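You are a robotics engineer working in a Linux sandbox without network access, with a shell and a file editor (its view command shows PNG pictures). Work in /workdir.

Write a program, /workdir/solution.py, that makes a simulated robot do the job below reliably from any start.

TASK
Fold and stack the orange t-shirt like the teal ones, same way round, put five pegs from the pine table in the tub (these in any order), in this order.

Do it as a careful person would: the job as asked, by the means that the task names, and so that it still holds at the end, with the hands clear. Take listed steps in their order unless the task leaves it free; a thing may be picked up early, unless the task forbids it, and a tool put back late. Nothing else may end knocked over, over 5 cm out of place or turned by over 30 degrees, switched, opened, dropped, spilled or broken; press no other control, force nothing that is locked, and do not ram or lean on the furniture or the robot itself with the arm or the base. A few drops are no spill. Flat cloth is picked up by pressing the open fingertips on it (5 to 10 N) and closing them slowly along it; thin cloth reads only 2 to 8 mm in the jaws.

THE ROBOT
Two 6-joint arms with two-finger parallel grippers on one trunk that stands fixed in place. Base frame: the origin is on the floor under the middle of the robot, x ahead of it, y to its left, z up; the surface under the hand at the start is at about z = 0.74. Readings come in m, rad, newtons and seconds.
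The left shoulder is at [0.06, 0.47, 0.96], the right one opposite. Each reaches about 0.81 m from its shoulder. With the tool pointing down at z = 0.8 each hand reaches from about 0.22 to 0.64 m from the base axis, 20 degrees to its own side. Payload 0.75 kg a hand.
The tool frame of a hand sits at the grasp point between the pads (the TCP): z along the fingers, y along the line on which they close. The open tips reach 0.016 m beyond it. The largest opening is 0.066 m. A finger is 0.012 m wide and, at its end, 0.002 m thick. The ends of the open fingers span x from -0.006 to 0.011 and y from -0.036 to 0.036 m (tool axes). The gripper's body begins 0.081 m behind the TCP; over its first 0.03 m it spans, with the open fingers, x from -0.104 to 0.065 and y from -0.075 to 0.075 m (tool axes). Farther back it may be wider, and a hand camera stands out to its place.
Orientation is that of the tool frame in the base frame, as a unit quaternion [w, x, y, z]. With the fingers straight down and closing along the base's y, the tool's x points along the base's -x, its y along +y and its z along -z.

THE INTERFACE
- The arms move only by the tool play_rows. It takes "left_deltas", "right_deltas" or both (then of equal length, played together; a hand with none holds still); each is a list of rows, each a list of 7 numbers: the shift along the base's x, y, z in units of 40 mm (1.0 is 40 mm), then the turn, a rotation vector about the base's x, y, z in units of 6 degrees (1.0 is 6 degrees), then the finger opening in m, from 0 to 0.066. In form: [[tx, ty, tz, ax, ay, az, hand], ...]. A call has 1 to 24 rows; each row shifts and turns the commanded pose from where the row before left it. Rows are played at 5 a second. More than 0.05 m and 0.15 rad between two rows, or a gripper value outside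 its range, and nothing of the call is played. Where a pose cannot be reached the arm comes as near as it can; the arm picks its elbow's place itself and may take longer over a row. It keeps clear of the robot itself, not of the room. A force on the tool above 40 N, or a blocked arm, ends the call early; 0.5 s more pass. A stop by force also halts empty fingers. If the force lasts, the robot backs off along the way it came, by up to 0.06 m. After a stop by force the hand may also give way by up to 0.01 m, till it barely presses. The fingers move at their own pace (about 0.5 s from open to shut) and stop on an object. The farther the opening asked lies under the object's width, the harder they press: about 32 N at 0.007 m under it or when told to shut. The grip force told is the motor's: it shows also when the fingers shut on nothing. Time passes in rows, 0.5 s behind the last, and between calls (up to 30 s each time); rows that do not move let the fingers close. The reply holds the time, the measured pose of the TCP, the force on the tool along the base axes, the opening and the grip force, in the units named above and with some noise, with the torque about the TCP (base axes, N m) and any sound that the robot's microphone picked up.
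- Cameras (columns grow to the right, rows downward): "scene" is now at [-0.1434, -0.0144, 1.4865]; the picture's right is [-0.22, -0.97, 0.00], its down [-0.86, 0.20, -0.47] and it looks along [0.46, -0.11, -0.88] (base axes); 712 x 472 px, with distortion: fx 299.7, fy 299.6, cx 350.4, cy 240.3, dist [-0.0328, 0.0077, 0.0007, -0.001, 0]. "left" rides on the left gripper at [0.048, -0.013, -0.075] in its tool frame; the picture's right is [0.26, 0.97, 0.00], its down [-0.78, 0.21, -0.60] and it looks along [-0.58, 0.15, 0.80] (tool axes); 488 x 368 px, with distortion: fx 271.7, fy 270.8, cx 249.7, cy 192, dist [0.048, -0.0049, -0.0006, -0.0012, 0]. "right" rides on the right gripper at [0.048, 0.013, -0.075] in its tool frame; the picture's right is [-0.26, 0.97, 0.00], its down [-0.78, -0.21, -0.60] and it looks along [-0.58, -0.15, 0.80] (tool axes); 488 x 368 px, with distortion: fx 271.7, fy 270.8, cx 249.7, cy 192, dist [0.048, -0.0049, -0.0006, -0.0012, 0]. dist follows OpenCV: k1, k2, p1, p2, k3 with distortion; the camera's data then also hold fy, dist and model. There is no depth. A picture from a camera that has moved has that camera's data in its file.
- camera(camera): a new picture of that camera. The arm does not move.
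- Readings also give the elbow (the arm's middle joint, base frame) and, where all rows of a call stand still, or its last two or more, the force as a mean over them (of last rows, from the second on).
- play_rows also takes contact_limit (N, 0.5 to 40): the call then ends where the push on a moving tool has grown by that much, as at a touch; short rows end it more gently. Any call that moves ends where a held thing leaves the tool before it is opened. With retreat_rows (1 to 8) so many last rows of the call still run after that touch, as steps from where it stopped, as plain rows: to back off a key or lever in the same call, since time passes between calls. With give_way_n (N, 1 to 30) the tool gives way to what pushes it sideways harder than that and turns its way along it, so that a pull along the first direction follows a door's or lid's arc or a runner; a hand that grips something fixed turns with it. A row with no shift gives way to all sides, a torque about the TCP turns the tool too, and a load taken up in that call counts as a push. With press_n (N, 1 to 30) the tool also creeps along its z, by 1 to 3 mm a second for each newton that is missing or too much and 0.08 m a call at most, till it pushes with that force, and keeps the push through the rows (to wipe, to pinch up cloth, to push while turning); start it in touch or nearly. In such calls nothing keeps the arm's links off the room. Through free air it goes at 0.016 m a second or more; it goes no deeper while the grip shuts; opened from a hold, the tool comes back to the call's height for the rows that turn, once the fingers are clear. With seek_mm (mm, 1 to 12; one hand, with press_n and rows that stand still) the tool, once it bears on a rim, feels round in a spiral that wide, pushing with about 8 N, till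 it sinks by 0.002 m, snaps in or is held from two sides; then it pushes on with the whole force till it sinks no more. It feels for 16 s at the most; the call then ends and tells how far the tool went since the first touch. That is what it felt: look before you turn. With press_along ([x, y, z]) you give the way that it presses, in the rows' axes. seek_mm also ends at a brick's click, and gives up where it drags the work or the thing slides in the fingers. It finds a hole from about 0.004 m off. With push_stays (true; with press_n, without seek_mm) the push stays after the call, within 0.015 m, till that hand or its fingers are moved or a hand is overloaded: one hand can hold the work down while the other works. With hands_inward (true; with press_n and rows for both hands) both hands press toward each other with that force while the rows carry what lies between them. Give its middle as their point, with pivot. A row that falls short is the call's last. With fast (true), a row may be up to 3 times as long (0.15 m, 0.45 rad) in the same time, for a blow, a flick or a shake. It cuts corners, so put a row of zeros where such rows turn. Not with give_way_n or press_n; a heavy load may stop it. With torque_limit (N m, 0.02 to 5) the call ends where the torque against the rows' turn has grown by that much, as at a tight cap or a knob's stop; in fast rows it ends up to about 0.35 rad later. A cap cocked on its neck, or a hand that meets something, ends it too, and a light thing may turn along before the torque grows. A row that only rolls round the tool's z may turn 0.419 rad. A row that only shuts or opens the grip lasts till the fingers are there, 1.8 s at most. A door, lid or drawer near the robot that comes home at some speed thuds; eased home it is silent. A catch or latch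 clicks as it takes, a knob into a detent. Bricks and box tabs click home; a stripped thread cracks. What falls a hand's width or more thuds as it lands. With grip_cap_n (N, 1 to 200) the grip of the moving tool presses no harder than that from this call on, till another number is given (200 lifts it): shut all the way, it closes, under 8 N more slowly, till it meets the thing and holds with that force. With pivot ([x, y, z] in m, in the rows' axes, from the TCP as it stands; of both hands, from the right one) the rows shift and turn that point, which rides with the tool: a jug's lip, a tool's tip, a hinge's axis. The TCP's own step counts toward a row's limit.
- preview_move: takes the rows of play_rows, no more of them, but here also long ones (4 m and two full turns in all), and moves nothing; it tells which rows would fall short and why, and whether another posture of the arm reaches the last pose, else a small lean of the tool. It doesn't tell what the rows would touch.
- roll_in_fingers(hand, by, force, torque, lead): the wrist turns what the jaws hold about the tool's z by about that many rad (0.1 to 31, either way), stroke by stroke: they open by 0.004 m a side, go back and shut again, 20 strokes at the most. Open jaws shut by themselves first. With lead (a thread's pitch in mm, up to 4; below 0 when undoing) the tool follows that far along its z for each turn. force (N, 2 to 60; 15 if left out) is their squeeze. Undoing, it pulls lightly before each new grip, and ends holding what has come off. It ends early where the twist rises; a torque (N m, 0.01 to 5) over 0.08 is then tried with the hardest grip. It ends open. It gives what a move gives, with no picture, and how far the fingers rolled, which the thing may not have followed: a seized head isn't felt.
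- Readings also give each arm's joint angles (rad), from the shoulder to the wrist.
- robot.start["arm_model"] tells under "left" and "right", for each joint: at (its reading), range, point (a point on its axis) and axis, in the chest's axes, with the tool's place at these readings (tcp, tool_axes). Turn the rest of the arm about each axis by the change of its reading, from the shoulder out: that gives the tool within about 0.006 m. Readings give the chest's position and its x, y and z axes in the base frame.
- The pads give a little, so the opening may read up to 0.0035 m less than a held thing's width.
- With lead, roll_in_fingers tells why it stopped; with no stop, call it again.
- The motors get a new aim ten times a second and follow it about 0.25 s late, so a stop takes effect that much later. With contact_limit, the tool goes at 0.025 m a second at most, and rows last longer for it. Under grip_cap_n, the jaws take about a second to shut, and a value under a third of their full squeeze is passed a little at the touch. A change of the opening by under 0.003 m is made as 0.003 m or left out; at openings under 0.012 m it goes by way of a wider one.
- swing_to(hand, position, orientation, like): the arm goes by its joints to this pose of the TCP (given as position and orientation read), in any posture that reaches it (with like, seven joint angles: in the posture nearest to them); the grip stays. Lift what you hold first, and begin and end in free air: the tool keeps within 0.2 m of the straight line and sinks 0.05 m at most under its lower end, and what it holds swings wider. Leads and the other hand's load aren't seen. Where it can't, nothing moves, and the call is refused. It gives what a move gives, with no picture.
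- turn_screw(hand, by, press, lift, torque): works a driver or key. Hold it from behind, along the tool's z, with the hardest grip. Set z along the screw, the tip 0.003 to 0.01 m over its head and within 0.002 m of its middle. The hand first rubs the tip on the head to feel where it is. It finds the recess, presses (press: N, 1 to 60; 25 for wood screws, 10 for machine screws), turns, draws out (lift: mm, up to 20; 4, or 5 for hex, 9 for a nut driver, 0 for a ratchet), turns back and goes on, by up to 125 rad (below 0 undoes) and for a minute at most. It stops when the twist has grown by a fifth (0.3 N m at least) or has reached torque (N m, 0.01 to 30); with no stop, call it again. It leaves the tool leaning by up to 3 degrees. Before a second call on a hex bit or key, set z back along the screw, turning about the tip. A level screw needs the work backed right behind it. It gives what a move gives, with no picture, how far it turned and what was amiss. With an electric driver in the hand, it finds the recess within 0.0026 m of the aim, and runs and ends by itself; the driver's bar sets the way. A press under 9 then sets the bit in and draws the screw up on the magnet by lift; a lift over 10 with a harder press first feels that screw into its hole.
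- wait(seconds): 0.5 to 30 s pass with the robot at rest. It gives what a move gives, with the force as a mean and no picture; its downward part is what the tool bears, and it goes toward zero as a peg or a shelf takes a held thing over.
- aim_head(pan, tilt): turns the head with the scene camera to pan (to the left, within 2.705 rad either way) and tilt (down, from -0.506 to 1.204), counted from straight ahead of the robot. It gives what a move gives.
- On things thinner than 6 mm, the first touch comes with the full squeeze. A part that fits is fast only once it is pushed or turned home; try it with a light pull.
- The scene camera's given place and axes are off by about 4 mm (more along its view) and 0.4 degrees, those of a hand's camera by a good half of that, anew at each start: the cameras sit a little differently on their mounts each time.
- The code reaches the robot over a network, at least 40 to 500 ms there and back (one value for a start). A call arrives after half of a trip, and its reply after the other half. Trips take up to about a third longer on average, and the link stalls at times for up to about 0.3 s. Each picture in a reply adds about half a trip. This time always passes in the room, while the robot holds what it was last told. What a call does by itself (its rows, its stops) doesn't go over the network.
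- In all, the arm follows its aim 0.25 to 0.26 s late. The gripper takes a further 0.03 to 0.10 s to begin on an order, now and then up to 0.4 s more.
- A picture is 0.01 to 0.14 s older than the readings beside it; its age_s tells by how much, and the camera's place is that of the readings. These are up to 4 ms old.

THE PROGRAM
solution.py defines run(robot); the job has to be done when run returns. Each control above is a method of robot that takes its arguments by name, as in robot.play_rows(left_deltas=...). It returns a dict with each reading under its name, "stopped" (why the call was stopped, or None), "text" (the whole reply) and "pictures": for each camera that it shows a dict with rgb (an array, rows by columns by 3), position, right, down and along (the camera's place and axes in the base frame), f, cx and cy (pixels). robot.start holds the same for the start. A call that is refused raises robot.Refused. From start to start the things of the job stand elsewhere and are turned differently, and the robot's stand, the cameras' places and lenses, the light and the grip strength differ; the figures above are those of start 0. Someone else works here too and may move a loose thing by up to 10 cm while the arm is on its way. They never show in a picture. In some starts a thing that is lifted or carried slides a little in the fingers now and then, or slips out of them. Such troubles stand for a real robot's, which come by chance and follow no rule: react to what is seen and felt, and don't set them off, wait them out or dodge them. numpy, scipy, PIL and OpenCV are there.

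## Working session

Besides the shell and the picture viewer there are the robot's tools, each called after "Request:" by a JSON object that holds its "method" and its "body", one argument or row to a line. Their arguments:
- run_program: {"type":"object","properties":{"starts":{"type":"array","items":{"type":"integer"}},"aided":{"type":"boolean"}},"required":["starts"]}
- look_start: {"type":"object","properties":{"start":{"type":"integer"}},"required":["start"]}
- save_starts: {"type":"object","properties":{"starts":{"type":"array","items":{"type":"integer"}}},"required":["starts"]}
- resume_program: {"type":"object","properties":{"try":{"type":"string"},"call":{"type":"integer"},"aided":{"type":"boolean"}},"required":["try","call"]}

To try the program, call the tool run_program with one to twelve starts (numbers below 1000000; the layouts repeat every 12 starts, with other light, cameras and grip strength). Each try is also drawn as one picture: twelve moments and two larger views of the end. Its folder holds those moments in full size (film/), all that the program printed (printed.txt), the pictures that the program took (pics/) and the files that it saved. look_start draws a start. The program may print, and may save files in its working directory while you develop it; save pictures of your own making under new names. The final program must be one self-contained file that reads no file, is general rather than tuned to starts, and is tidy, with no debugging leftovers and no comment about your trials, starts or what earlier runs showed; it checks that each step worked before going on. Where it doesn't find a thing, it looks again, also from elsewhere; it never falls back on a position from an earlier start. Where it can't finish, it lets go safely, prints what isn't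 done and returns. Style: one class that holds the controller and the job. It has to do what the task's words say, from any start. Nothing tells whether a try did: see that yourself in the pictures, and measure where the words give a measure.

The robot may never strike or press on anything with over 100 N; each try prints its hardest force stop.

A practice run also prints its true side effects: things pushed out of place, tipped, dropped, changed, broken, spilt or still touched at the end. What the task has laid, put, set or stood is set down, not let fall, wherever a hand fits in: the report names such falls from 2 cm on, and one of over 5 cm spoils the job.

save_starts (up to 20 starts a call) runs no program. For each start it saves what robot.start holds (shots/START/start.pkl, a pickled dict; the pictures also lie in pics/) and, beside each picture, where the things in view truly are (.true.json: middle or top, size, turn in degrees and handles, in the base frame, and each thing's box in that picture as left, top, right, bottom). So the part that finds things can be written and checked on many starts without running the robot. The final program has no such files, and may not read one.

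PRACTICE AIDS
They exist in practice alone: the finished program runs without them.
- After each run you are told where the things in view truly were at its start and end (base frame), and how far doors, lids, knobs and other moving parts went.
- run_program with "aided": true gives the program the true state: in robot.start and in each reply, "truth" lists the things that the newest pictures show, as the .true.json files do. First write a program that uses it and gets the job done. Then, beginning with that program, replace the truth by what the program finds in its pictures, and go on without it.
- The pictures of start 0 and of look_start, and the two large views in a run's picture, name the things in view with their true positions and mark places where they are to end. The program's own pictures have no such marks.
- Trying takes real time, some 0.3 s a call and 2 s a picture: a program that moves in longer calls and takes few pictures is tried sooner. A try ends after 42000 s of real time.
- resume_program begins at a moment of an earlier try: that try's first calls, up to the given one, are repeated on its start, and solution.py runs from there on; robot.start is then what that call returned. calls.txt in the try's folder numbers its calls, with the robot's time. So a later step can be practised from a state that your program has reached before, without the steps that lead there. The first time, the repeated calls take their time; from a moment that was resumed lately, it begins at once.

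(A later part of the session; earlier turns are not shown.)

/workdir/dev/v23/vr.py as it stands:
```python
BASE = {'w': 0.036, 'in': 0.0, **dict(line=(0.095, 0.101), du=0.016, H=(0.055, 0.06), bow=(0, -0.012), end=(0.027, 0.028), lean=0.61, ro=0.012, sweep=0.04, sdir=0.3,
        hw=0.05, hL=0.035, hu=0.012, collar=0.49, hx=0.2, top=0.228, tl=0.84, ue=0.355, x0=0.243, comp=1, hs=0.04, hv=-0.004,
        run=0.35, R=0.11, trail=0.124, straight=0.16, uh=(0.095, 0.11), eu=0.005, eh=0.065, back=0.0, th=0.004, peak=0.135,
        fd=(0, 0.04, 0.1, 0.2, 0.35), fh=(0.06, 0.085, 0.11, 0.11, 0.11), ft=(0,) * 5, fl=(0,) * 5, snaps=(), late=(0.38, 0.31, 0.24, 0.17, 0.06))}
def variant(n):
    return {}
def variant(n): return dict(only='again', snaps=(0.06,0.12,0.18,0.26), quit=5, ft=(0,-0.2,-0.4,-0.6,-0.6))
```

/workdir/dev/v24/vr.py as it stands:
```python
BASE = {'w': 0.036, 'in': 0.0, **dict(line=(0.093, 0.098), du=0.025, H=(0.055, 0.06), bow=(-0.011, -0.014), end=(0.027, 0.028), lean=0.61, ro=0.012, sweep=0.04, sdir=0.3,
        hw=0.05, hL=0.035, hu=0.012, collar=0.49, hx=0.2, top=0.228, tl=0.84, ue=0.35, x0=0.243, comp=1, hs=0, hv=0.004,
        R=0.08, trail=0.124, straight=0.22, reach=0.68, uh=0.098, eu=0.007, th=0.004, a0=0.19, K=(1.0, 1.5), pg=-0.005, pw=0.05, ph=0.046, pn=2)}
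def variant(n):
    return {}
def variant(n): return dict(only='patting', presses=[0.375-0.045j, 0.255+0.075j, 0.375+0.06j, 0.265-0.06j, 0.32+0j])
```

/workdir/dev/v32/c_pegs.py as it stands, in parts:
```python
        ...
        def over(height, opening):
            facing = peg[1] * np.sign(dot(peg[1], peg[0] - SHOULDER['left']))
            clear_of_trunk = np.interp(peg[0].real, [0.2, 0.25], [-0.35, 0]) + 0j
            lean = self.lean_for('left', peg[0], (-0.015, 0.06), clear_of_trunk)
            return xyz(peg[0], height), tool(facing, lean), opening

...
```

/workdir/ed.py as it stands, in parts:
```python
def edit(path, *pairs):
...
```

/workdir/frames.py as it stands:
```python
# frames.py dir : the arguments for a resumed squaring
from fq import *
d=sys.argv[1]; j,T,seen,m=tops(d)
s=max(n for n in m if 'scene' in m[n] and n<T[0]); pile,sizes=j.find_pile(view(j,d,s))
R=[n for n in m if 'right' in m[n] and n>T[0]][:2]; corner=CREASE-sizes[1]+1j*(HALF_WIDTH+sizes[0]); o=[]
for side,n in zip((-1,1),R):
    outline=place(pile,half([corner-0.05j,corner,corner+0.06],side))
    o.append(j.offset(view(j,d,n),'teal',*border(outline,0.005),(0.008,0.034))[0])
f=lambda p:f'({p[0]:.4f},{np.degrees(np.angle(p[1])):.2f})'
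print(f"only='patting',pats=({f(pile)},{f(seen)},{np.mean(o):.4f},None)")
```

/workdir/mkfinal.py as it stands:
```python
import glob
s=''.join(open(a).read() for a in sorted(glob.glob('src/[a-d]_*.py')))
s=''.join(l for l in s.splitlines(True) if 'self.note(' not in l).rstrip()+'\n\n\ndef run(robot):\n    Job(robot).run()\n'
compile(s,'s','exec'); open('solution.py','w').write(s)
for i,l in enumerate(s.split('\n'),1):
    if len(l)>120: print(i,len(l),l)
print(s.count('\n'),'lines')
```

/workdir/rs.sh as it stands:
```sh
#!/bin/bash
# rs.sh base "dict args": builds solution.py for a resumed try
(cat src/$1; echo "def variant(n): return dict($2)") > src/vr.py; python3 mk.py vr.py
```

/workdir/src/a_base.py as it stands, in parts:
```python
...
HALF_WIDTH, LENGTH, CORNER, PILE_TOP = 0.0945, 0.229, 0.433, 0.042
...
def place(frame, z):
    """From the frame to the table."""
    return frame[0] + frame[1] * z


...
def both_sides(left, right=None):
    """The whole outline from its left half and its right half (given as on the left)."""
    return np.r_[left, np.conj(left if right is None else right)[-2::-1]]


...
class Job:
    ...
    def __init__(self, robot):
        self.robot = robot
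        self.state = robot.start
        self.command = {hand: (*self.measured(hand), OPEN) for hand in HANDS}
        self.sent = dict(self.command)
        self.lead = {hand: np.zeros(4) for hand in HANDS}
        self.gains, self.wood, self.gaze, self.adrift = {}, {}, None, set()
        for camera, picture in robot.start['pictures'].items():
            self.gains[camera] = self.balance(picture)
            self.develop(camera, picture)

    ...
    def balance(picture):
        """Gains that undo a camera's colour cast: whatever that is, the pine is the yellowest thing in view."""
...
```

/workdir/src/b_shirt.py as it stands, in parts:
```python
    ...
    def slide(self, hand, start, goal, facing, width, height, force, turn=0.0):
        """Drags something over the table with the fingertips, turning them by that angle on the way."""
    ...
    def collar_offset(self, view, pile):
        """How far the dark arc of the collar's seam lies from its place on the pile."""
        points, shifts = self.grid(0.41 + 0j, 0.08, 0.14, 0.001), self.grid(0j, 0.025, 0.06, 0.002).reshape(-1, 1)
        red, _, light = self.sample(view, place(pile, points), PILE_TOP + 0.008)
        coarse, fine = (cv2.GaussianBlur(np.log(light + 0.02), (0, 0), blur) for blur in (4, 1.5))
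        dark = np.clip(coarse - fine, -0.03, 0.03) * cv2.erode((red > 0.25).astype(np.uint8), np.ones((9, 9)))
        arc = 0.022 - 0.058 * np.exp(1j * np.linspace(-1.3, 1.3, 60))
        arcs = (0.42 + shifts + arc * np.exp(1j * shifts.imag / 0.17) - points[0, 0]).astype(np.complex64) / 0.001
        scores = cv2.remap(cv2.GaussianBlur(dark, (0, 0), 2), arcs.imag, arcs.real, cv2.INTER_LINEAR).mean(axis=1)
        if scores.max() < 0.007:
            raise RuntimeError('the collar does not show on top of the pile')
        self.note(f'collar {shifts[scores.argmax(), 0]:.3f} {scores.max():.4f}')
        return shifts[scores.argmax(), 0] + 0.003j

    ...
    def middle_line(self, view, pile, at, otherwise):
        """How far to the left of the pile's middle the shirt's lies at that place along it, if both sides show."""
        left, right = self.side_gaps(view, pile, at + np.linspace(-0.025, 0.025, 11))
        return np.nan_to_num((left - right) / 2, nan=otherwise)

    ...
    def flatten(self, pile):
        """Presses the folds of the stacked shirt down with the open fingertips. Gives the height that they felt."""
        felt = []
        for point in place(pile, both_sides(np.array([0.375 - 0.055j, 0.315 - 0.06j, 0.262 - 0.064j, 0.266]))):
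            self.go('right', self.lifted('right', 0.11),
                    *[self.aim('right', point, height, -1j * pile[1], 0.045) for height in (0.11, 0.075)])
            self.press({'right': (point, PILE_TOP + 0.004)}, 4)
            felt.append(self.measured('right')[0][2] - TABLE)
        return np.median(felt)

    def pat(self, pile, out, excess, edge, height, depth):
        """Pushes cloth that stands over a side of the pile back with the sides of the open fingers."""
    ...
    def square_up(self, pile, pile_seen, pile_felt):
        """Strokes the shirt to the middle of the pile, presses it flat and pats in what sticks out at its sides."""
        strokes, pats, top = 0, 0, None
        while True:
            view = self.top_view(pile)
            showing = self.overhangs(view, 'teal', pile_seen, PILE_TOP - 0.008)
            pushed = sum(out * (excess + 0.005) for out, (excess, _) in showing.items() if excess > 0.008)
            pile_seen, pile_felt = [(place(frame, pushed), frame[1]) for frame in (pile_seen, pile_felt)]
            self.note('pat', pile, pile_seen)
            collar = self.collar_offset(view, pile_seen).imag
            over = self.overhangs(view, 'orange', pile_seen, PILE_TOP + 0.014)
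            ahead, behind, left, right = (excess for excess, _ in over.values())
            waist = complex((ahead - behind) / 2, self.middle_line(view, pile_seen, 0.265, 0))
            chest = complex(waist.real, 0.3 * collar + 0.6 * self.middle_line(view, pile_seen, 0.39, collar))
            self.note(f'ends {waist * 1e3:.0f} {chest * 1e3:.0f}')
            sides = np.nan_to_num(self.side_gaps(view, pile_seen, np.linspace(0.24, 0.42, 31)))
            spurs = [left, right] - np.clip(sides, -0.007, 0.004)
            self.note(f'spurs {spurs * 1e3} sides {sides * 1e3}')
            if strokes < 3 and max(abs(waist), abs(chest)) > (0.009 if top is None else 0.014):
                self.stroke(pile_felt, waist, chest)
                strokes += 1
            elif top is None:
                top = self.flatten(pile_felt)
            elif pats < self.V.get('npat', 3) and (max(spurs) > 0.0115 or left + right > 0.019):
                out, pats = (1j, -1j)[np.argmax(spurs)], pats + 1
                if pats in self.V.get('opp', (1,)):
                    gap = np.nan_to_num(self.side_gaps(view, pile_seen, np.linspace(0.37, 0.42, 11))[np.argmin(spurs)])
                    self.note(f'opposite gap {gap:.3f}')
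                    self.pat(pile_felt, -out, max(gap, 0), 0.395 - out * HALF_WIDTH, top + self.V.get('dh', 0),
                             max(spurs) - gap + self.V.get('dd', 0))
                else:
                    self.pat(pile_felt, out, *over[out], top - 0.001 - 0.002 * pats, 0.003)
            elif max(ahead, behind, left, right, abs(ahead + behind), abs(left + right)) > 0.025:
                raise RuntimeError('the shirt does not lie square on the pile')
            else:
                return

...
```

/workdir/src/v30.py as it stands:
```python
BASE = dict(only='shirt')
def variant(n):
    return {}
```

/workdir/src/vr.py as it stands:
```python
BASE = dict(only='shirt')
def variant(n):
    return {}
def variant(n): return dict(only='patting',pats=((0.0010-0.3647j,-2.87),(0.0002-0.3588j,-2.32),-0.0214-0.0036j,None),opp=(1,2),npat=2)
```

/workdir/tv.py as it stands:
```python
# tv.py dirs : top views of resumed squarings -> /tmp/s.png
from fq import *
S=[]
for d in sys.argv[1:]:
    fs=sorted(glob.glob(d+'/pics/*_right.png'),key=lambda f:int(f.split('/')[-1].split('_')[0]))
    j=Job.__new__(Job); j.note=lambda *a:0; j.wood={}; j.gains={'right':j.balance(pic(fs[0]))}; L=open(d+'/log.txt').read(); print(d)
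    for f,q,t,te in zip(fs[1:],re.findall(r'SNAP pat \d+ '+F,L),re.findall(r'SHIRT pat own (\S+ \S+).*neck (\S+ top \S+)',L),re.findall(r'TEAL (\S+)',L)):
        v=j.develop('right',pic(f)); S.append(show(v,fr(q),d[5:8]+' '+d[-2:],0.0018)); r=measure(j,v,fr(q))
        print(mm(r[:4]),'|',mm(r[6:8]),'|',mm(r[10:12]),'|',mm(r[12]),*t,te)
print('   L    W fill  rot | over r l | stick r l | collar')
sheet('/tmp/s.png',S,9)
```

Request:
{"method": "resume_program", "body": {
  "try": "070_start800008",
  "call": 116,
  "aided": true
}}

```text
start 800008: the program crashed; ended at 233 s after 5 calls; force stops 0; side effects: none; picture: runs/078_start800008/film.png
truly, at the start (base frame, m): orange t-shirt middle [0.441, -0.064, 0.742], its own corners (two of the hem, then the upper outer ends) [[0.228, -0.254, 0.742], [0.193, 0.077, 0.742], [0.529, 0.199, 0.743], [0.582, -0.303, 0.743]], the middle of its top edge [0.643, -0.043, 0.742], 100% lying open; peg middle [0.445, 0.352, 0.748], turned -130.0 degrees; peg tub top [0.696, 0.247, 0.744], turned -69.0 degrees; peg middle [0.225, 0.296, 0.748], turned -3.0 degrees; peg middle [0.305, 0.368, 0.748], turned 87.0 degrees; peg middle [0.444, 0.209, 0.748], turned 23.0 degrees; peg middle [0.63, 0.395, 0.748], turned 106.0 degrees; folded teal t-shirt middle [0.336, -0.394, 0.771], turned -93.0 degrees; folded teal t-shirt middle [0.334, -0.393, 0.75], turned -95.0 degrees; tub middle [0.696, 0.247, 0.762], turned -69.0 degrees
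truly, at the end (base frame, m): orange t-shirt middle [0.322, -0.391, 0.795], its own corners (two of the hem, then the upper outer ends) [[0.4, -0.31, 0.787], [0.399, -0.44, 0.789], [0.367, -0.369, 0.787], [0.36, -0.457, 0.804]], the middle of its top edge [0.442, -0.411, 0.783], 27% lying open; peg middle [0.445, 0.352, 0.748], turned -130.0 degrees; peg tub top [0.696, 0.247, 0.744], turned -69.0 degrees; peg middle [0.225, 0.296, 0.748], turned -3.0 degrees; peg middle [0.305, 0.368, 0.748], turned 87.0 degrees; peg middle [0.444, 0.209, 0.748], turned 23.0 degrees; peg middle [0.63, 0.395, 0.748], turned 106.0 degrees; folded teal t-shirt middle [0.336, -0.394, 0.771], turned -93.0 degrees; folded teal t-shirt middle [0.334, -0.393, 0.75], turned -95.0 degrees
Traceback (most recent call last):
  File "solution.py", line 1337, in run
    try: getattr(job, job.V.get('only', 'run'))()
         ~~~~~~~~~~~~~~~~~~~~~~~~~~~~~~~~~~~~~~^^
  File "solution.py", line 1277, in patting
    s.adrift = set(HANDS); s.survey(); s.note('end', pile)
                           ~~~~~~~~^^
  File "solution.py", line 497, in survey
    return self.photo('scene')
           ~~~~~~~~~~^^^^^^^^^
  File "solution.py", line 365, in photo
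    return self.develop(camera, self.robot.camera(camera=camera)['pictures'][camera])
           ~~~~~~~~~~~~^^^^^^^^^^^^^^^^^^^^^^^^^^^^^^^^^^^^^^^^^^^^^^^^^^^^^^^^^^^^^^
  File "solution.py", line 354, in develop
    rgb = np.maximum((picture['rgb'].astype(np.float32) + TOE) * self.gains[camera] - TOE, 0)
                                                                 ~~~~~~~~~~^^^^^^^^
KeyError: 'scene'
```

```bash
cd /workdir && python3 tv.py runs/07[12]_*; grep -hE "spurs|opposite|^pat|stroke" runs/07[12]_*/log.txt | grep -v "^pat.*0.1[234][0-9]*\]" | cut -c1-120
```

```text
Traceback (most recent call last):
  File "/workdir/tv.py", line 6, in <module>
    j=Job.__new__(Job); j.note=lambda *a:0; j.wood={}; j.gains={'right':j.balance(pic(fs[0]))}; L=open(d+'/log.txt').read(); print(d)
                                                                                      ~~^^^
IndexError: list index out of range
grep: runs/07[12]_*/log.txt: No such file or directory
```

View /tmp/s.png

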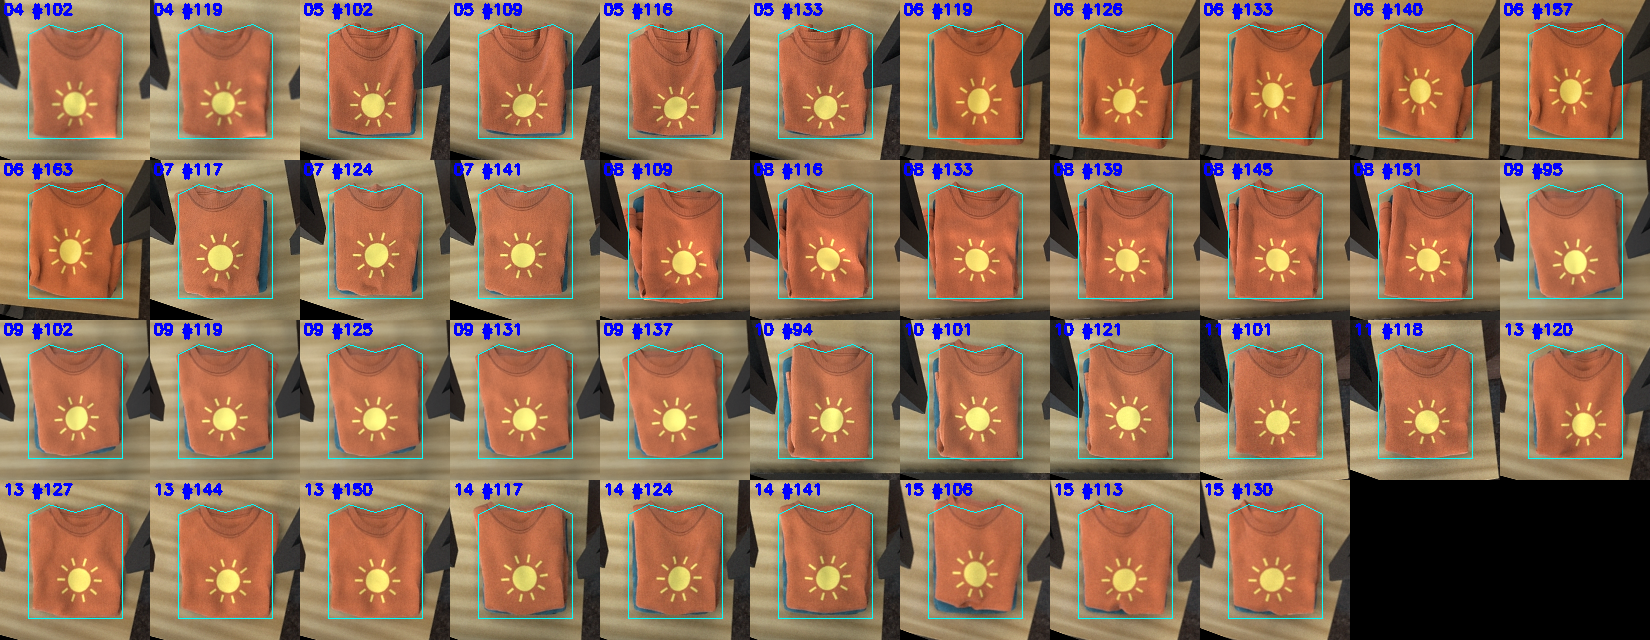

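```bash
cd /workdir && python3 - <<'E'
from ed import edit
edit('src/a_base.py',
"            self.gains[camera] = self.balance(picture)\n","",
"        rgb = np.maximum((picture","        if camera not in self.gains:\n            self.gains[camera] = self.balance(picture)\n        rgb = np.maximum((picture")
E
bash rs.sh v30.py "$(cat /tmp/f_800009),opp=(1,2),npat=2"
```

```text
(no output)
```

Request:
{"method": "resume_program", "body": {
  "try": "070_start800009",
  "call": 102,
  "aided": true
}}

```text
start 800009: the program ran to its end; ended at 255 s after 50 calls; force stops 0; side effects: none; picture: runs/079_start800009/film.png
truly, at the start (base frame, m): orange t-shirt middle [0.43, -0.168, 0.742], its own corners (two of the hem, then the upper outer ends) [[0.209, -0.348, 0.742], [0.189, -0.016, 0.742], [0.529, 0.091, 0.743], [0.561, -0.412, 0.743]], the middle of its top edge [0.632, -0.155, 0.742], 100% lying open; peg middle [0.568, 0.142, 0.748], turned 24.0 degrees; peg tub top [0.571, 0.384, 0.744], turned 38.0 degrees; peg middle [0.341, 0.242, 0.748], turned -97.0 degrees; peg middle [0.289, 0.104, 0.748], turned -61.0 degrees; peg middle [0.696, 0.166, 0.748], turned 57.0 degrees; peg middle [0.254, 0.244, 0.748], turned 159.0 degrees; tub middle [0.571, 0.384, 0.762], turned 38.0 degrees
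truly, at the end (base frame, m): orange t-shirt middle [0.366, -0.534, 0.795], its own corners (two of the hem, then the upper outer ends) [[0.447, -0.519, 0.787], [0.418, -0.638, 0.789], [0.428, -0.502, 0.799], [0.416, -0.578, 0.797]], the middle of its top edge [0.477, -0.531, 0.783], 27% lying open; peg middle [0.568, 0.142, 0.748], turned 24.0 degrees; peg tub top [0.571, 0.384, 0.744], turned 38.0 degrees; peg middle [0.341, 0.242, 0.748], turned -97.0 degrees; peg middle [0.289, 0.104, 0.748], turned -61.0 degrees; peg middle [0.696, 0.166, 0.748], turned 57.0 degrees; peg middle [0.254, 0.244, 0.748], turned 159.0 degrees; folded teal t-shirt middle [0.365, -0.537, 0.771], turned -101.0 degrees; folded teal t-shirt middle [0.365, -0.535, 0.75], turned -101.0 degrees; tub middle [0.571, 0.384, 0.762], turned 38.0 degrees
the shirt does not lie square on the pile
```

```bash
cd /workdir && bash rs.sh v30.py "$(cat /tmp/f_800008),opp=(1,2),npat=2"
```

```text
(no output)
```

Request:
{"method": "resume_program", "body": {
  "try": "070_start800008",
  "call": 116,
  "aided": true
}}

```text
start 800008: the program ran to its end; ended at 301 s after 38 calls; force stops 0; side effects: none; picture: runs/080_start800008/film.png
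truly, at the start (base frame, m): orange t-shirt middle [0.441, -0.064, 0.742], its own corners (two of the hem, then the upper outer ends) [[0.228, -0.254, 0.742], [0.193, 0.077, 0.742], [0.529, 0.199, 0.743], [0.582, -0.303, 0.743]], the middle of its top edge [0.643, -0.043, 0.742], 100% lying open; peg middle [0.445, 0.352, 0.748], turned -130.0 degrees; peg tub top [0.696, 0.247, 0.744], turned -69.0 degrees; peg middle [0.225, 0.296, 0.748], turned -3.0 degrees; peg middle [0.305, 0.368, 0.748], turned 87.0 degrees; peg middle [0.444, 0.209, 0.748], turned 23.0 degrees; peg middle [0.63, 0.395, 0.748], turned 106.0 degrees; folded teal t-shirt middle [0.336, -0.394, 0.771], turned -93.0 degrees; folded teal t-shirt middle [0.334, -0.393, 0.75], turned -95.0 degrees; tub middle [0.696, 0.247, 0.762], turned -69.0 degrees
truly, at the end (base frame, m): orange t-shirt middle [0.322, -0.387, 0.794], its own corners (two of the hem, then the upper outer ends) [[0.397, -0.304, 0.786], [0.403, -0.426, 0.787], [0.366, -0.365, 0.787], [0.365, -0.445, 0.801]], the middle of its top edge [0.443, -0.401, 0.783], 27% lying open; peg middle [0.445, 0.352, 0.748], turned -130.0 degrees; peg tub top [0.696, 0.247, 0.744], turned -69.0 degrees; peg middle [0.225, 0.296, 0.748], turned -3.0 degrees; peg middle [0.305, 0.368, 0.748], turned 87.0 degrees; peg middle [0.444, 0.209, 0.748], turned 23.0 degrees; peg middle [0.63, 0.395, 0.748], turned 106.0 degrees; folded teal t-shirt middle [0.336, -0.392, 0.771], turned -90.0 degrees; folded teal t-shirt middle [0.334, -0.393, 0.75], turned -95.0 degrees
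```

```bash
cd /workdir && cat > tv.sh <<'E'
D=$(ls -d runs/* | sort | tail -$1); python3 tv.py $D; for d in $D; do grep -hE "spurs|opposite|^pat|stroke" $d/log.txt | grep -v "^pat.*0.1[234][0-9]*\]" | grep -v "^pat.*0.0[23][0-9]*\] " | cut -c1-100; done
E
bash tv.sh 2
```

```text
runs/079_start800009
 222  194   83    2 |    9   -4 |   19    6 |    7 (0.423,0.029,0.047) (0.422,-0.092,0.049) (0.461,0.001,0.042) top 0.080 (0.349,-0.004,0.031)
 222  195   83    2 |    9   -4 |   21    4 |    9 (0.423,0.029,0.047) (0.422,-0.092,0.049) (0.460,0.002,0.043) top 0.078 (0.349,-0.004,0.031)
 223  200   81    4 |    9    3 |   23    6 |   15 (0.424,0.029,0.047) (0.423,-0.092,0.049) (0.461,0.008,0.043) top 0.075 (0.350,-0.004,0.031)
 224  196   82    0 |   20  -13 |   20    5 |   -1 (0.427,0.018,0.047) (0.418,-0.102,0.048) (0.463,-0.007,0.042) top 0.076 (0.350,-0.010,0.031)
 223  194   83   -2 |   34  -24 |   17    2 |  -19 (0.427,0.002,0.047) (0.409,-0.117,0.048) (0.463,-0.027,0.042) top 0.082 (0.349,-0.020,0.031)
 218  210   83   -0 |   33  -12 |   18    3 |    3 (0.429,0.004,0.047) (0.409,-0.117,0.049) (0.460,-0.006,0.043) top 0.082 (0.349,-0.020,0.031)
runs/080_start800008
 237  192   84    0 |   -9   12 |    1   15 |  -11 (0.396,0.075,0.047) (0.401,-0.055,0.049) (0.443,-0.024,0.043) top 0.088 (0.336,-0.012,0.031)
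 237  192   85    0 |   -9   12 |    1   14 |   -7 (0.397,0.077,0.046) (0.402,-0.053,0.049) (0.442,-0.021,0.043) top 0.076 (0.336,-0.012,0.031)
 239  187   86    2 |   -9   11 |    1   11 |   -3 (0.397,0.078,0.046) (0.403,-0.048,0.048) (0.443,-0.019,0.043) top 0.078 (0.336,-0.012,0.031)
 239  184   87    4 |   -8   13 |    1    8 |    3 (0.392,0.080,0.046) (0.405,-0.041,0.047) (0.443,-0.014,0.043) top 0.080 (0.336,-0.010,0.031)
   L    W fill  rot | over r l | stick r l | collar
   NOTE #7 spurs [ 0.5        15.10060557] sides [-15.20917573  -5.60060557]
   NOTE #7 stroke 4-8j 4-2j
   NOTE #14 spurs [ 0.5        16.00852339] sides [-12.16371927  -6.50852339]
   NOTE #31 spurs [ 8.5        16.49774187] sides [-10.46893162  -6.99774187]
   NOTE #31 opposite gap -0.001
pat       #33 t=223/263 r tip=[0.433,-0.462,0.052] lag=[3,2,5] L=1 F=[-3,1,-10] o=39.9 g=0 
   NOTE #37 spurs [-7.5        21.83830676] sides [-18.72157559  -2.33830676]
   NOTE #37 opposite gap -0.015
pat       #39 t=236/291 r tip=[0.432,-0.481,0.052] lag=[3,1,6] L=1 F=[-3,0,-10] o=39.9 g=0 
   NOTE #43 spurs [-19.5         33.72781727] sides [-30.65215582  -0.22781727]
   NOTE #43 stroke 7-12j 7-21j
   NOTE #50 spurs [-7.5        35.99695978] sides [-14.95045899  -2.49695978]
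   NOTE #7 spurs [16.5 -1.5] sides [-7.27745366 -8.96816982]
   NOTE #26 spurs [16.5 -1.5] sides [-7.72478865 -8.57178479]
   NOTE #26 opposite gap -0.008
pat       #28 t=277/347 r tip=[0.378,-0.465,0.054] lag=[1,-2,3] L=1 F=[-2,-1,-10] o=39.4 g=0 
   NOTE #32 spurs [16.17247009 -1.5       ] sides [ -6.67247009 -15.29123936]
   NOTE #32 opposite gap -0.016
pat       #34 t=292/379 r tip=[0.379,-0.458,0.052] lag=[2,-1,4] L=1 F=[-2,-1,-10] o=39.7 g=0 
   NOTE #38 spurs [18.5  0.5] sides [ -8.1576228  -19.71915236]
```

```bash
cd /workdir && cat > strk.py <<'E'
import re,glob,numpy as np
R=[]
P=r'\(([-\d.]+),([-\d.]+),([-\d.]+)\)'
for f in sorted(glob.glob('runs/0[4-8]*/log.txt')):
    prev=None; st=None; L=open(f).read().split('\n')
    for i,l in enumerate(L):
        if 'SHIRT pat own' in l:
            p=np.array(re.findall(P,l),float); t=re.findall(P,L[i+1]); t=float(t[0][1]) if t and 'TEAL' in L[i+1] else np.nan
            cur=np.array([p[4,1],p[:2,1].mean(),t,p[4,0]])
            if prev is not None and st: R.append((f[5:-8],st,cur-prev,prev[1]-prev[0]))
            prev=cur; st=None
        elif ' stroke ' in l and 'NOTE' in l: st=l.split('stroke')[1]
R=[r for r in R if abs(r[2][0])>0.007]
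for r in R[-26:]: print(r[0],r[1],'d neck,hem,teal,du',np.round(r[2]*1e3),'skew',round(r[3]*1e3))
A=np.array([r[2] for r in R]); print(len(A),np.percentile(A[:,1]/A[:,0],[10,25,50,75,90]).round(2))
E
python3 strk.py
```

```text
051_start108  2-2j 2-15j d neck,hem,teal,du [12.  1.  0.  1.] skew 32
051_start121  4+0j 4+17j d neck,hem,teal,du [-24. -17.  -1.   5.] skew -27
051_start127  4-3j 4-29j d neck,hem,teal,du [42. 30.  0.  2.] skew 5
051_start128  10-6j 10-25j d neck,hem,teal,du [38. 16.  0.  1.] skew -13
053_start151  -6+4j -6-12j d neck,hem,teal,du [8. 4. 0. 5.] skew -18
053_start163  5-8j 5-28j d neck,hem,teal,du [21.  1.  0.  2.] skew -17
053_start163  7-3j 7-13j d neck,hem,teal,du [11.  1.  0. -2.] skew -37
055_start182  -11-1j -11+11j d neck,hem,teal,du [-10.  -3.   0.  11.] skew 10
055_start187  4-5j 4-16j d neck,hem,teal,du [17. 10.  0. -1.] skew 5
055_start191  9+9j 9+16j d neck,hem,teal,du [-16.  -8.  -1.  -3.] skew -46
060_start190  2+2j 2+15j d neck,hem,teal,du [-11.  -6.   0.   4.] skew -22
060_start191  8+1j 8-16j d neck,hem,teal,du [24. 11.  0. -5.] skew -27
060_start600002  -6-3j -6+13j d neck,hem,teal,du [-8. -5.  0.  8.] skew -16
060_start600002  1-10j 1+7j d neck,hem,teal,du [-9. -1.  0. -1.] skew -14
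060_start600008  -7+6j -7+9j d neck,hem,teal,du [-11.  -5.   0.   8.] skew 8
060_start600008  -2-8j -2-15j d neck,hem,teal,du [18.  7.  0.  4.] skew 16
060_start62  -2-10j -2+15j d neck,hem,teal,du [-26. -10.   0.   9.] skew -38
079_start800009  7-12j 7-21j d neck,hem,teal,du [21.  1.  0. -3.] skew -31
18 [0.05 0.2  0.42 0.55 0.65]
```

```bash
cd /workdir && python3 - <<'E'
from ed import edit
edit('src/b_shirt.py',
("            elif pats < self.V.get('npat'","            elif max(ahead"),
'''            elif pats < self.V.get('npat', 3) and (max(spurs) > 0.0115 or left + right > 0.019):
                out, pats, strokes = (1j, -1j)[np.argmax(spurs)], pats + 1, 3
                if pats == 1:
                    start = self.V.get('at', 0.385) + self.V.get('cv', 0.03) * out
                    self.slide('right', place(pile_felt, start), place(pile_felt, start + out * (max(spurs) + 0.003)),
                               -1j * pile[1], 0.03, PILE_TOP + self.V.get('ch', 0.008), self.V.get('cf', 0))
                else:
                    self.pat(pile_felt, out, *over[out], top - 0.002 * pats, 0.003)
''',"strokes, pats, top = 0, 0, None","strokes, pats, top = self.V.get('st', 0), 0, None")
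E
sed -i 's/spurs|opposite|^pat|stroke/spurs|^slide/' tv.sh
bash rs.sh v30.py "$(cat /tmp/f_800009),npat=2,st=3"
```

```text
(no output)
```

Request:
{"method": "resume_program", "body": {
  "try": "070_start800009",
  "call": 102,
  "aided": true
}}

```text
start 800009: the program ran to its end; ended at 229 s after 37 calls; force stops 0; side effects: none; picture: runs/081_start800009/film.png
truly, at the start (base frame, m): orange t-shirt middle [0.43, -0.168, 0.742], its own corners (two of the hem, then the upper outer ends) [[0.209, -0.348, 0.742], [0.189, -0.016, 0.742], [0.529, 0.091, 0.743], [0.561, -0.412, 0.743]], the middle of its top edge [0.632, -0.155, 0.742], 100% lying open; peg middle [0.568, 0.142, 0.748], turned 24.0 degrees; peg tub top [0.571, 0.384, 0.744], turned 38.0 degrees; peg middle [0.341, 0.242, 0.748], turned -97.0 degrees; peg middle [0.289, 0.104, 0.748], turned -61.0 degrees; peg middle [0.696, 0.166, 0.748], turned 57.0 degrees; peg middle [0.254, 0.244, 0.748], turned 159.0 degrees; tub middle [0.571, 0.384, 0.762], turned 38.0 degrees
truly, at the end (base frame, m): orange t-shirt middle [0.369, -0.527, 0.795], its own corners (two of the hem, then the upper outer ends) [[0.444, -0.494, 0.787], [0.435, -0.615, 0.788], [0.425, -0.483, 0.8], [0.424, -0.559, 0.796]], the middle of its top edge [0.482, -0.523, 0.782], 27% lying open; peg middle [0.568, 0.142, 0.748], turned 24.0 degrees; peg tub top [0.571, 0.384, 0.744], turned 38.0 degrees; peg middle [0.341, 0.242, 0.748], turned -97.0 degrees; peg middle [0.289, 0.104, 0.748], turned -61.0 degrees; peg middle [0.696, 0.166, 0.748], turned 57.0 degrees; peg middle [0.254, 0.244, 0.748], turned 159.0 degrees; folded teal t-shirt middle [0.367, -0.521, 0.771], turned -92.0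 degrees; folded teal t-shirt middle [0.367, -0.523, 0.75], turned -96.0 degrees; tub middle [0.571, 0.384, 0.762], turned 38.0 degrees
truly, parts that move: top dark chest of drawers dark drawer slides from 0 (shut) to 313 (open) mm: 0 at the start, 0 to 0 on the way, 0 at the end
```

```bash
cd /workdir && bash rs.sh v30.py "$(cat /tmp/f_800008),npat=2,st=3"
```

```text
(no output)
```

Request:
{"method": "resume_program", "body": {
  "try": "070_start800008",
  "call": 116,
  "aided": true
}}

```text
start 800008: the program ran to its end; ended at 300 s after 39 calls; force stops 0; side effects: none; picture: runs/082_start800008/film.png
truly, at the start (base frame, m): orange t-shirt middle [0.441, -0.064, 0.742], its own corners (two of the hem, then the upper outer ends) [[0.228, -0.254, 0.742], [0.193, 0.077, 0.742], [0.529, 0.199, 0.743], [0.582, -0.303, 0.743]], the middle of its top edge [0.643, -0.043, 0.742], 100% lying open; peg middle [0.445, 0.352, 0.748], turned -130.0 degrees; peg tub top [0.696, 0.247, 0.744], turned -69.0 degrees; peg middle [0.225, 0.296, 0.748], turned -3.0 degrees; peg middle [0.305, 0.368, 0.748], turned 87.0 degrees; peg middle [0.444, 0.209, 0.748], turned 23.0 degrees; peg middle [0.63, 0.395, 0.748], turned 106.0 degrees; folded teal t-shirt middle [0.336, -0.394, 0.771], turned -93.0 degrees; folded teal t-shirt middle [0.334, -0.393, 0.75], turned -95.0 degrees; tub middle [0.696, 0.247, 0.762], turned -69.0 degrees
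truly, at the end (base frame, m): orange t-shirt middle [0.323, -0.393, 0.794], its own corners (two of the hem, then the upper outer ends) [[0.409, -0.326, 0.795], [0.398, -0.446, 0.789], [0.37, -0.375, 0.787], [0.356, -0.459, 0.801]], the middle of its top edge [0.442, -0.418, 0.783], 28% lying open; peg middle [0.445, 0.352, 0.748], turned -130.0 degrees; peg tub top [0.696, 0.247, 0.744], turned -69.0 degrees; peg middle [0.225, 0.296, 0.748], turned -3.0 degrees; peg middle [0.305, 0.368, 0.748], turned 87.0 degrees; peg middle [0.444, 0.209, 0.748], turned 23.0 degrees; peg middle [0.63, 0.395, 0.748], turned 106.0 degrees; folded teal t-shirt middle [0.337, -0.398, 0.771], turned -96.0 degrees; folded teal t-shirt middle [0.334, -0.393, 0.75], turned -95.0 degrees
```

```bash
cd /workdir && bash tv.sh 2
```

```text
runs/081_start800009
 222  194   83    2 |    9   -4 |   19    6 |    7 (0.423,0.029,0.047) (0.422,-0.092,0.049) (0.461,0.001,0.042) top 0.080 (0.349,-0.004,0.031)
 222  203   81    4 |    9    5 |   26    8 |   21 (0.424,0.029,0.047) (0.425,-0.094,0.049) (0.460,0.013,0.042) top 0.076 (0.350,-0.004,0.031)
 224  197   82    4 |   10   -2 |   22    6 |    7 (0.424,0.029,0.047) (0.425,-0.095,0.048) (0.464,0.002,0.042) top 0.076 (0.350,-0.004,0.031)
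 223  196   82    4 |    9   -2 |   21    6 |    9 (0.424,0.029,0.047) (0.424,-0.093,0.048) (0.464,0.003,0.042) top 0.076 (0.349,-0.004,0.031)
runs/082_start800008
 237  192   84    0 |   -9   12 |    1   15 |  -11 (0.396,0.075,0.047) (0.401,-0.055,0.049) (0.443,-0.024,0.043) top 0.088 (0.336,-0.012,0.031)
 237  191   86    0 |   -9   11 |    0   13 |   -7 (0.397,0.077,0.046) (0.402,-0.054,0.049) (0.442,-0.021,0.043) top 0.076 (0.336,-0.012,0.031)
 238  190   85    0 |   -9   11 |    1   13 |   -5 (0.397,0.077,0.046) (0.402,-0.054,0.048) (0.443,-0.019,0.043) top 0.077 (0.336,-0.012,0.031)
 239  186   87   -4 |   -2   -0 |    1    8 |  -15 (0.406,0.059,0.055) (0.401,-0.061,0.049) (0.443,-0.031,0.043) top 0.077 (0.337,-0.016,0.031)
   L    W fill  rot | over r l | stick r l | collar
   NOTE #7 spurs [ 0.5        15.10060557] sides [-15.20917573  -5.60060557]
   NOTE #24 spurs [10.5        16.45994708] sides [-10.34505013  -6.95994708]
slide     #25 t=208/208 r tip=[0.402,-0.557,0.076] lag=[7,1,9] L=1 F=[1,-2,6] o=30.0 g=0 
slide     #27 t=210/235 r tip=[0.402,-0.573,0.053] lag=[6,-2,9] L=1 F=[-12,6,4] o=30.0 g=0 
slide     #28 t=212/247 r tip=[0.407,-0.576,0.112] lag=[1,1,6] L=1 F=[-1,1,-9] o=30.0 g=0 
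   NOTE #31 spurs [ 2.5        16.62137542] sides [-15.83819287  -5.12137542]
   NOTE #37 spurs [ 2.5        15.07811791] sides [-15.35452621  -5.57811791]
   NOTE #7 spurs [16.5 -1.5] sides [-8.12408075 -8.9440752 ]
   NOTE #26 spurs [15.03979238 -1.5       ] sides [-5.53979238 -8.45429603]
slide     #27 t=275/252 r tip=[0.358,-0.359,0.076] lag=[7,1,9] L=2 F=[3,0,6] o=29.4 g=0 
slide     #29 t=278/276 r tip=[0.365,-0.34,0.056] lag=[1,0,5] L=1 F=[-10,-5,2] o=29.4 g=0 
slide     #30 t=279/288 r tip=[0.365,-0.338,0.113] lag=[1,-1,5] L=1 F=[-1,0,-10] o=29.4 g=0 
   NOTE #33 spurs [13.37050309 -1.5       ] sides [-5.87050309 -8.678094  ]
   NOTE #39 spurs [3.6926819 6.5      ] sides [-6.1926819  -7.43381898]
```

View /tmp/s.png

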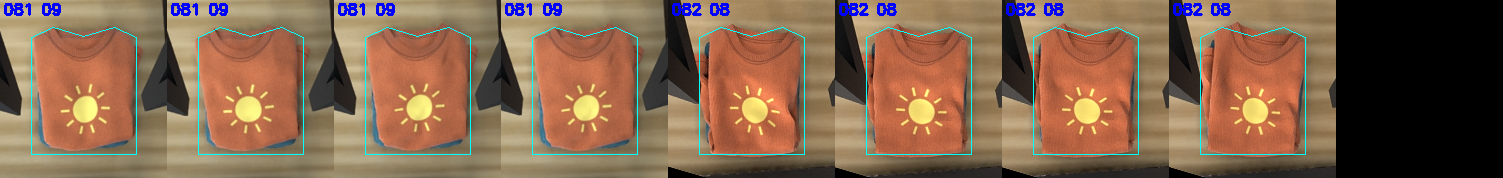

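```bash
cd /workdir && python3 - <<'E'
from ed import edit
edit('src/b_shirt.py',
("            elif pats < self.V.get('npat'","            elif max(ahead"),
'''            elif pats < 3 and (max(spurs) > 0.012 or left + right > 0.019):
                out, pats = (1j, -1j)[np.argmax(spurs)], pats + 1
                self.pat(pile_felt, out, *over[out], top - 0.001 - 0.002 * pats, 0.002 + 0.001 * pats)
''',"self.V.get('st', 0), 0, None","0, 0, None",
"            chest = complex(waist.real, 0.3 * collar + 0.6 * self.middle_line(view, pile_seen, 0.39, collar))\n",
"""            shoulders = 0.3 * collar + 0.6 * self.middle_line(view, pile_seen, 0.39, collar)
            chest = complex(waist.real, max(shoulders, 0.75 * collar, key=abs))
""",
"        felt = []\n        for point in place(pile, both_sides(np.array([0.375 - 0.055j, 0.315 - 0.06j, 0.262 - 0.064j, 0.266]))):\n",
"        felt, rim = [], both_sides(np.array([0.375 - 0.055j, 0.315 - 0.06j, 0.262 - 0.064j, 0.266]))\n        for point in place(pile, np.r_[rim, 0.41]):\n",
"shifts[scores.argmax(), 0] + 0.003j","shifts[scores.argmax(), 0] + 0.002j")
E
python3 frames.py runs/070_start800005 > /tmp/f_800005; sed -i 's/spurs|^slide/stroke/' tv.sh; bash rs.sh v30.py "$(cat /tmp/f_800009)"
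```

```text
(no output)
```

Request:
{"method": "resume_program", "body": {
  "try": "070_start800009",
  "call": 102,
  "aided": true
}}

```text
start 800009: the program ran to its end; ended at 258 s after 52 calls; force stops 0; side effects: none; picture: runs/083_start800009/film.png
truly, at the start (base frame, m): orange t-shirt middle [0.43, -0.168, 0.742], its own corners (two of the hem, then the upper outer ends) [[0.209, -0.348, 0.742], [0.189, -0.016, 0.742], [0.529, 0.091, 0.743], [0.561, -0.412, 0.743]], the middle of its top edge [0.632, -0.155, 0.742], 100% lying open; peg middle [0.568, 0.142, 0.748], turned 24.0 degrees; peg tub top [0.571, 0.384, 0.744], turned 38.0 degrees; peg middle [0.341, 0.242, 0.748], turned -97.0 degrees; peg middle [0.289, 0.104, 0.748], turned -61.0 degrees; peg middle [0.696, 0.166, 0.748], turned 57.0 degrees; peg middle [0.254, 0.244, 0.748], turned 159.0 degrees; tub middle [0.571, 0.384, 0.762], turned 38.0 degrees
truly, at the end (base frame, m): orange t-shirt middle [0.366, -0.529, 0.795], its own corners (two of the hem, then the upper outer ends) [[0.441, -0.485, 0.787], [0.43, -0.607, 0.787], [0.426, -0.493, 0.798], [0.418, -0.57, 0.798]], the middle of its top edge [0.48, -0.531, 0.783], 27% lying open; peg middle [0.568, 0.142, 0.748], turned 24.0 degrees; peg tub top [0.571, 0.384, 0.744], turned 38.0 degrees; peg middle [0.341, 0.242, 0.748], turned -97.0 degrees; peg middle [0.289, 0.104, 0.748], turned -61.0 degrees; peg middle [0.696, 0.166, 0.748], turned 57.0 degrees; peg middle [0.254, 0.244, 0.748], turned 159.0 degrees; folded teal t-shirt middle [0.366, -0.518, 0.771], turned -89.0 degrees; folded teal t-shirt middle [0.367, -0.522, 0.75], turned -96.0 degrees; tub middle [0.571, 0.384, 0.762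], turned 38.0 degrees
truly, parts that move: top dark chest of drawers dark drawer slides from 0 (shut) to 313 (open) mm: 0 at the start, 0 to 0 on the way, 0 at the end
```

```bash
cd /workdir && bash rs.sh v30.py "$(cat /tmp/f_800005)"
```

```text
(no output)
```

Request:
{"method": "resume_program", "body": {
  "try": "070_start800005",
  "call": 116,
  "aided": true
}}

```text
start 800005: the program ran to its end; ended at 225 s after 26 calls; force stops 0; side effects: none; picture: runs/084_start800005/film.png
truly, at the start (base frame, m): orange t-shirt middle [0.441, -0.265, 0.742], its own corners (two of the hem, then the upper outer ends) [[0.228, -0.454, 0.742], [0.193, -0.123, 0.742], [0.529, -0.001, 0.743], [0.582, -0.504, 0.743]], the middle of its top edge [0.643, -0.243, 0.742], 100% lying open; peg middle [0.417, 0.182, 0.748], turned -141.0 degrees; peg tub top [0.699, 0.21, 0.744], turned -175.0 degrees; peg middle [0.51, 0.151, 0.748], turned 153.0 degrees; peg middle [0.346, -0.03, 0.748], turned -105.0 degrees; peg middle [0.472, 0.042, 0.748], turned -131.0 degrees; peg middle [0.368, 0.057, 0.748], turned -48.0 degrees
truly, at the end (base frame, m): orange t-shirt middle [0.357, -0.656, 0.794], its own corners (two of the hem, then the upper outer ends) [[0.463, -0.607, 0.789], [0.441, -0.704, 0.788], [0.381, -0.582, 0.793], [0.402, -0.697, 0.801]], the middle of its top edge [0.453, -0.638, 0.8], 25% lying open; peg middle [0.417, 0.182, 0.748], turned -141.0 degrees; peg tub top [0.699, 0.21, 0.744], turned -175.0 degrees; peg middle [0.51, 0.151, 0.748], turned 153.0 degrees; peg middle [0.346, -0.03, 0.748], turned -105.0 degrees; peg middle [0.472, 0.042, 0.748], turned -131.0 degrees; peg middle [0.368, 0.057, 0.748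], turned -48.0 degrees; folded teal t-shirt middle [0.354, -0.653, 0.771], turned -81.0 degrees; folded teal t-shirt middle [0.36, -0.642, 0.75], turned -83.0 degrees
```

```bash
cd /workdir && bash tv.sh 2
```

```text
runs/083_start800009
 222  194   83    0 |    9   -4 |   17    7 |    6 (0.423,0.029,0.047) (0.422,-0.092,0.049) (0.461,0.001,0.042) top 0.080 (0.349,-0.004,0.031)
 221  194   83    2 |    9   -4 |   19    4 |    8 (0.423,0.029,0.047) (0.422,-0.092,0.049) (0.460,0.002,0.043) top 0.078 (0.349,-0.004,0.031)
 222  201   82    4 |    9    3 |   24    6 |   16 (0.424,0.029,0.047) (0.424,-0.093,0.049) (0.461,0.012,0.042) top 0.076 (0.350,-0.004,0.031)
 222  198   82    4 |    6    4 |   22    6 |   18 (0.424,0.030,0.047) (0.424,-0.092,0.049) (0.461,0.013,0.042) top 0.076 (0.350,-0.004,0.031)
 223  188   86   -2 |   15  -16 |   13    3 |  -10 (0.424,0.030,0.047) (0.414,-0.105,0.037) (0.464,-0.017,0.043) top 0.076 (0.350,-0.004,0.031)
 223  181   88    2 |    1   -9 |    7    3 |    2 (0.420,0.037,0.047) (0.419,-0.085,0.047) (0.463,-0.005,0.043) top 0.079 (0.348,-0.001,0.031)
runs/084_start800005
 222  176   90    0 |   -9   -4 |    4    2 |   -4 (0.451,0.034,0.049) (0.418,-0.058,0.050) (0.437,-0.001,0.065) top 0.086 (0.338,0.003,0.031)
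 223  183   88    0 |   -6   -0 |    4    8 |    8 (0.452,0.035,0.049) (0.418,-0.058,0.048) (0.438,0.005,0.060) top 0.077 (0.338,0.003,0.031)
   L    W fill  rot | over r l | stick r l | collar
   NOTE #7 stroke 4-8j 4+5j
   NOTE #39 stroke 5-7j 5+14j
```

View /tmp/s.png

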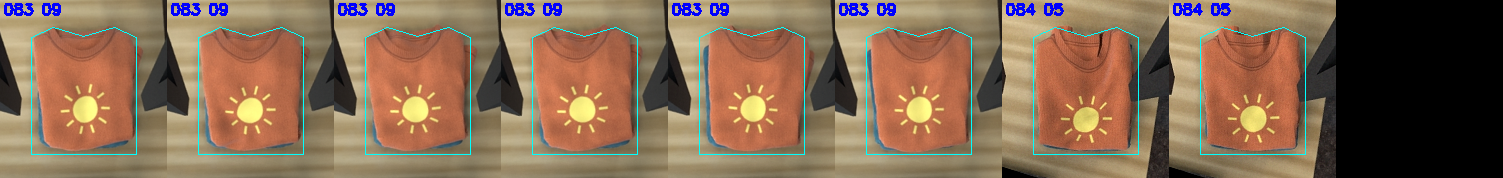

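```bash
cd /workdir && python3 mkfinal.py; grep -n "self\.V\|note" solution.py; diff dev/v32/solution.py solution.py | grep "^>" ; python3 dry.py 0 2>&1 | tail -3; mkdir -p dev/v33; cp src/[a-c]_*.py solution.py dev/v33/
```

```text
1219 lines
> # The table's colour in white light: the logarithms of its red, green and blue over its green.
> PINE = np.array([0.12, 0.0, -0.265])
> # With so much added to its values, a colour cast scales the dark and the bright parts of a picture alike.
> TOE = 14
>         self.gains, self.wood, self.gaze, self.adrift = {}, {}, None, set()
>     @staticmethod
>     def balance(picture):
>         """Gains that undo a camera's colour cast: whatever that is, the pine is the yellowest thing in view."""
>         rgb = cv2.blur(picture['rgb'].astype(np.float32), (5, 5))[::3, ::3].reshape(-1, 3) + TOE
>         rgb = rgb[rgb[:, 1] > 0.45 * np.percentile(rgb[:, 1], 95)]
>         hues = np.log(rgb / rgb[:, 1:2])
>         tint = hues @ [1, 0, 2]
>         wood = np.median(hues[tint <= np.percentile(tint, 12)], axis=0)
>         for _ in range(3):
>             wood = np.median(hues[np.abs(hues - wood).max(axis=1) < 0.13], axis=0)
>         return np.exp(PINE - wood).astype(np.float32)
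> 
>         if camera not in self.gains:
>             self.gains[camera] = self.balance(picture)
>         rgb = np.maximum((picture['rgb'].astype(np.float32) + TOE) * self.gains[camera] - TOE, 0)
>         rgb = cv2.GaussianBlur(rgb, (0, 0), 0.6 if camera == 'scene' else 1.0) + 4
>         red0, blue0, light0 = self.wood.get(camera, (PINE[0], PINE[2], np.percentile(light, 80)))
>         return shifts[scores.argmax(), 0] + 0.002j
>         felt, rim = [], both_sides(np.array([0.375 - 0.055j, 0.315 - 0.06j, 0.262 - 0.064j, 0.266]))
>         for point in place(pile, np.r_[rim, 0.41]):
>             shoulders = 0.3 * collar + 0.6 * self.middle_line(view, pile_seen, 0.39, collar)
>             chest = complex(waist.real, max(shoulders, 0.75 * collar, key=abs))
>             elif pats < 3 and (max(spurs) > 0.012 or left + right > 0.019):
>                 self.pat(pile_felt, out, *over[out], top - 0.001 - 0.002 * pats, 0.002 + 0.001 * pats)
   reach left [ 0.388 -0.212  0.784] 0.608 fold_hem shirt
Not done: folding and stacking the shirt; the shirt does not lie square on the pile.
0 rows 1626 -8670078205044453586
```

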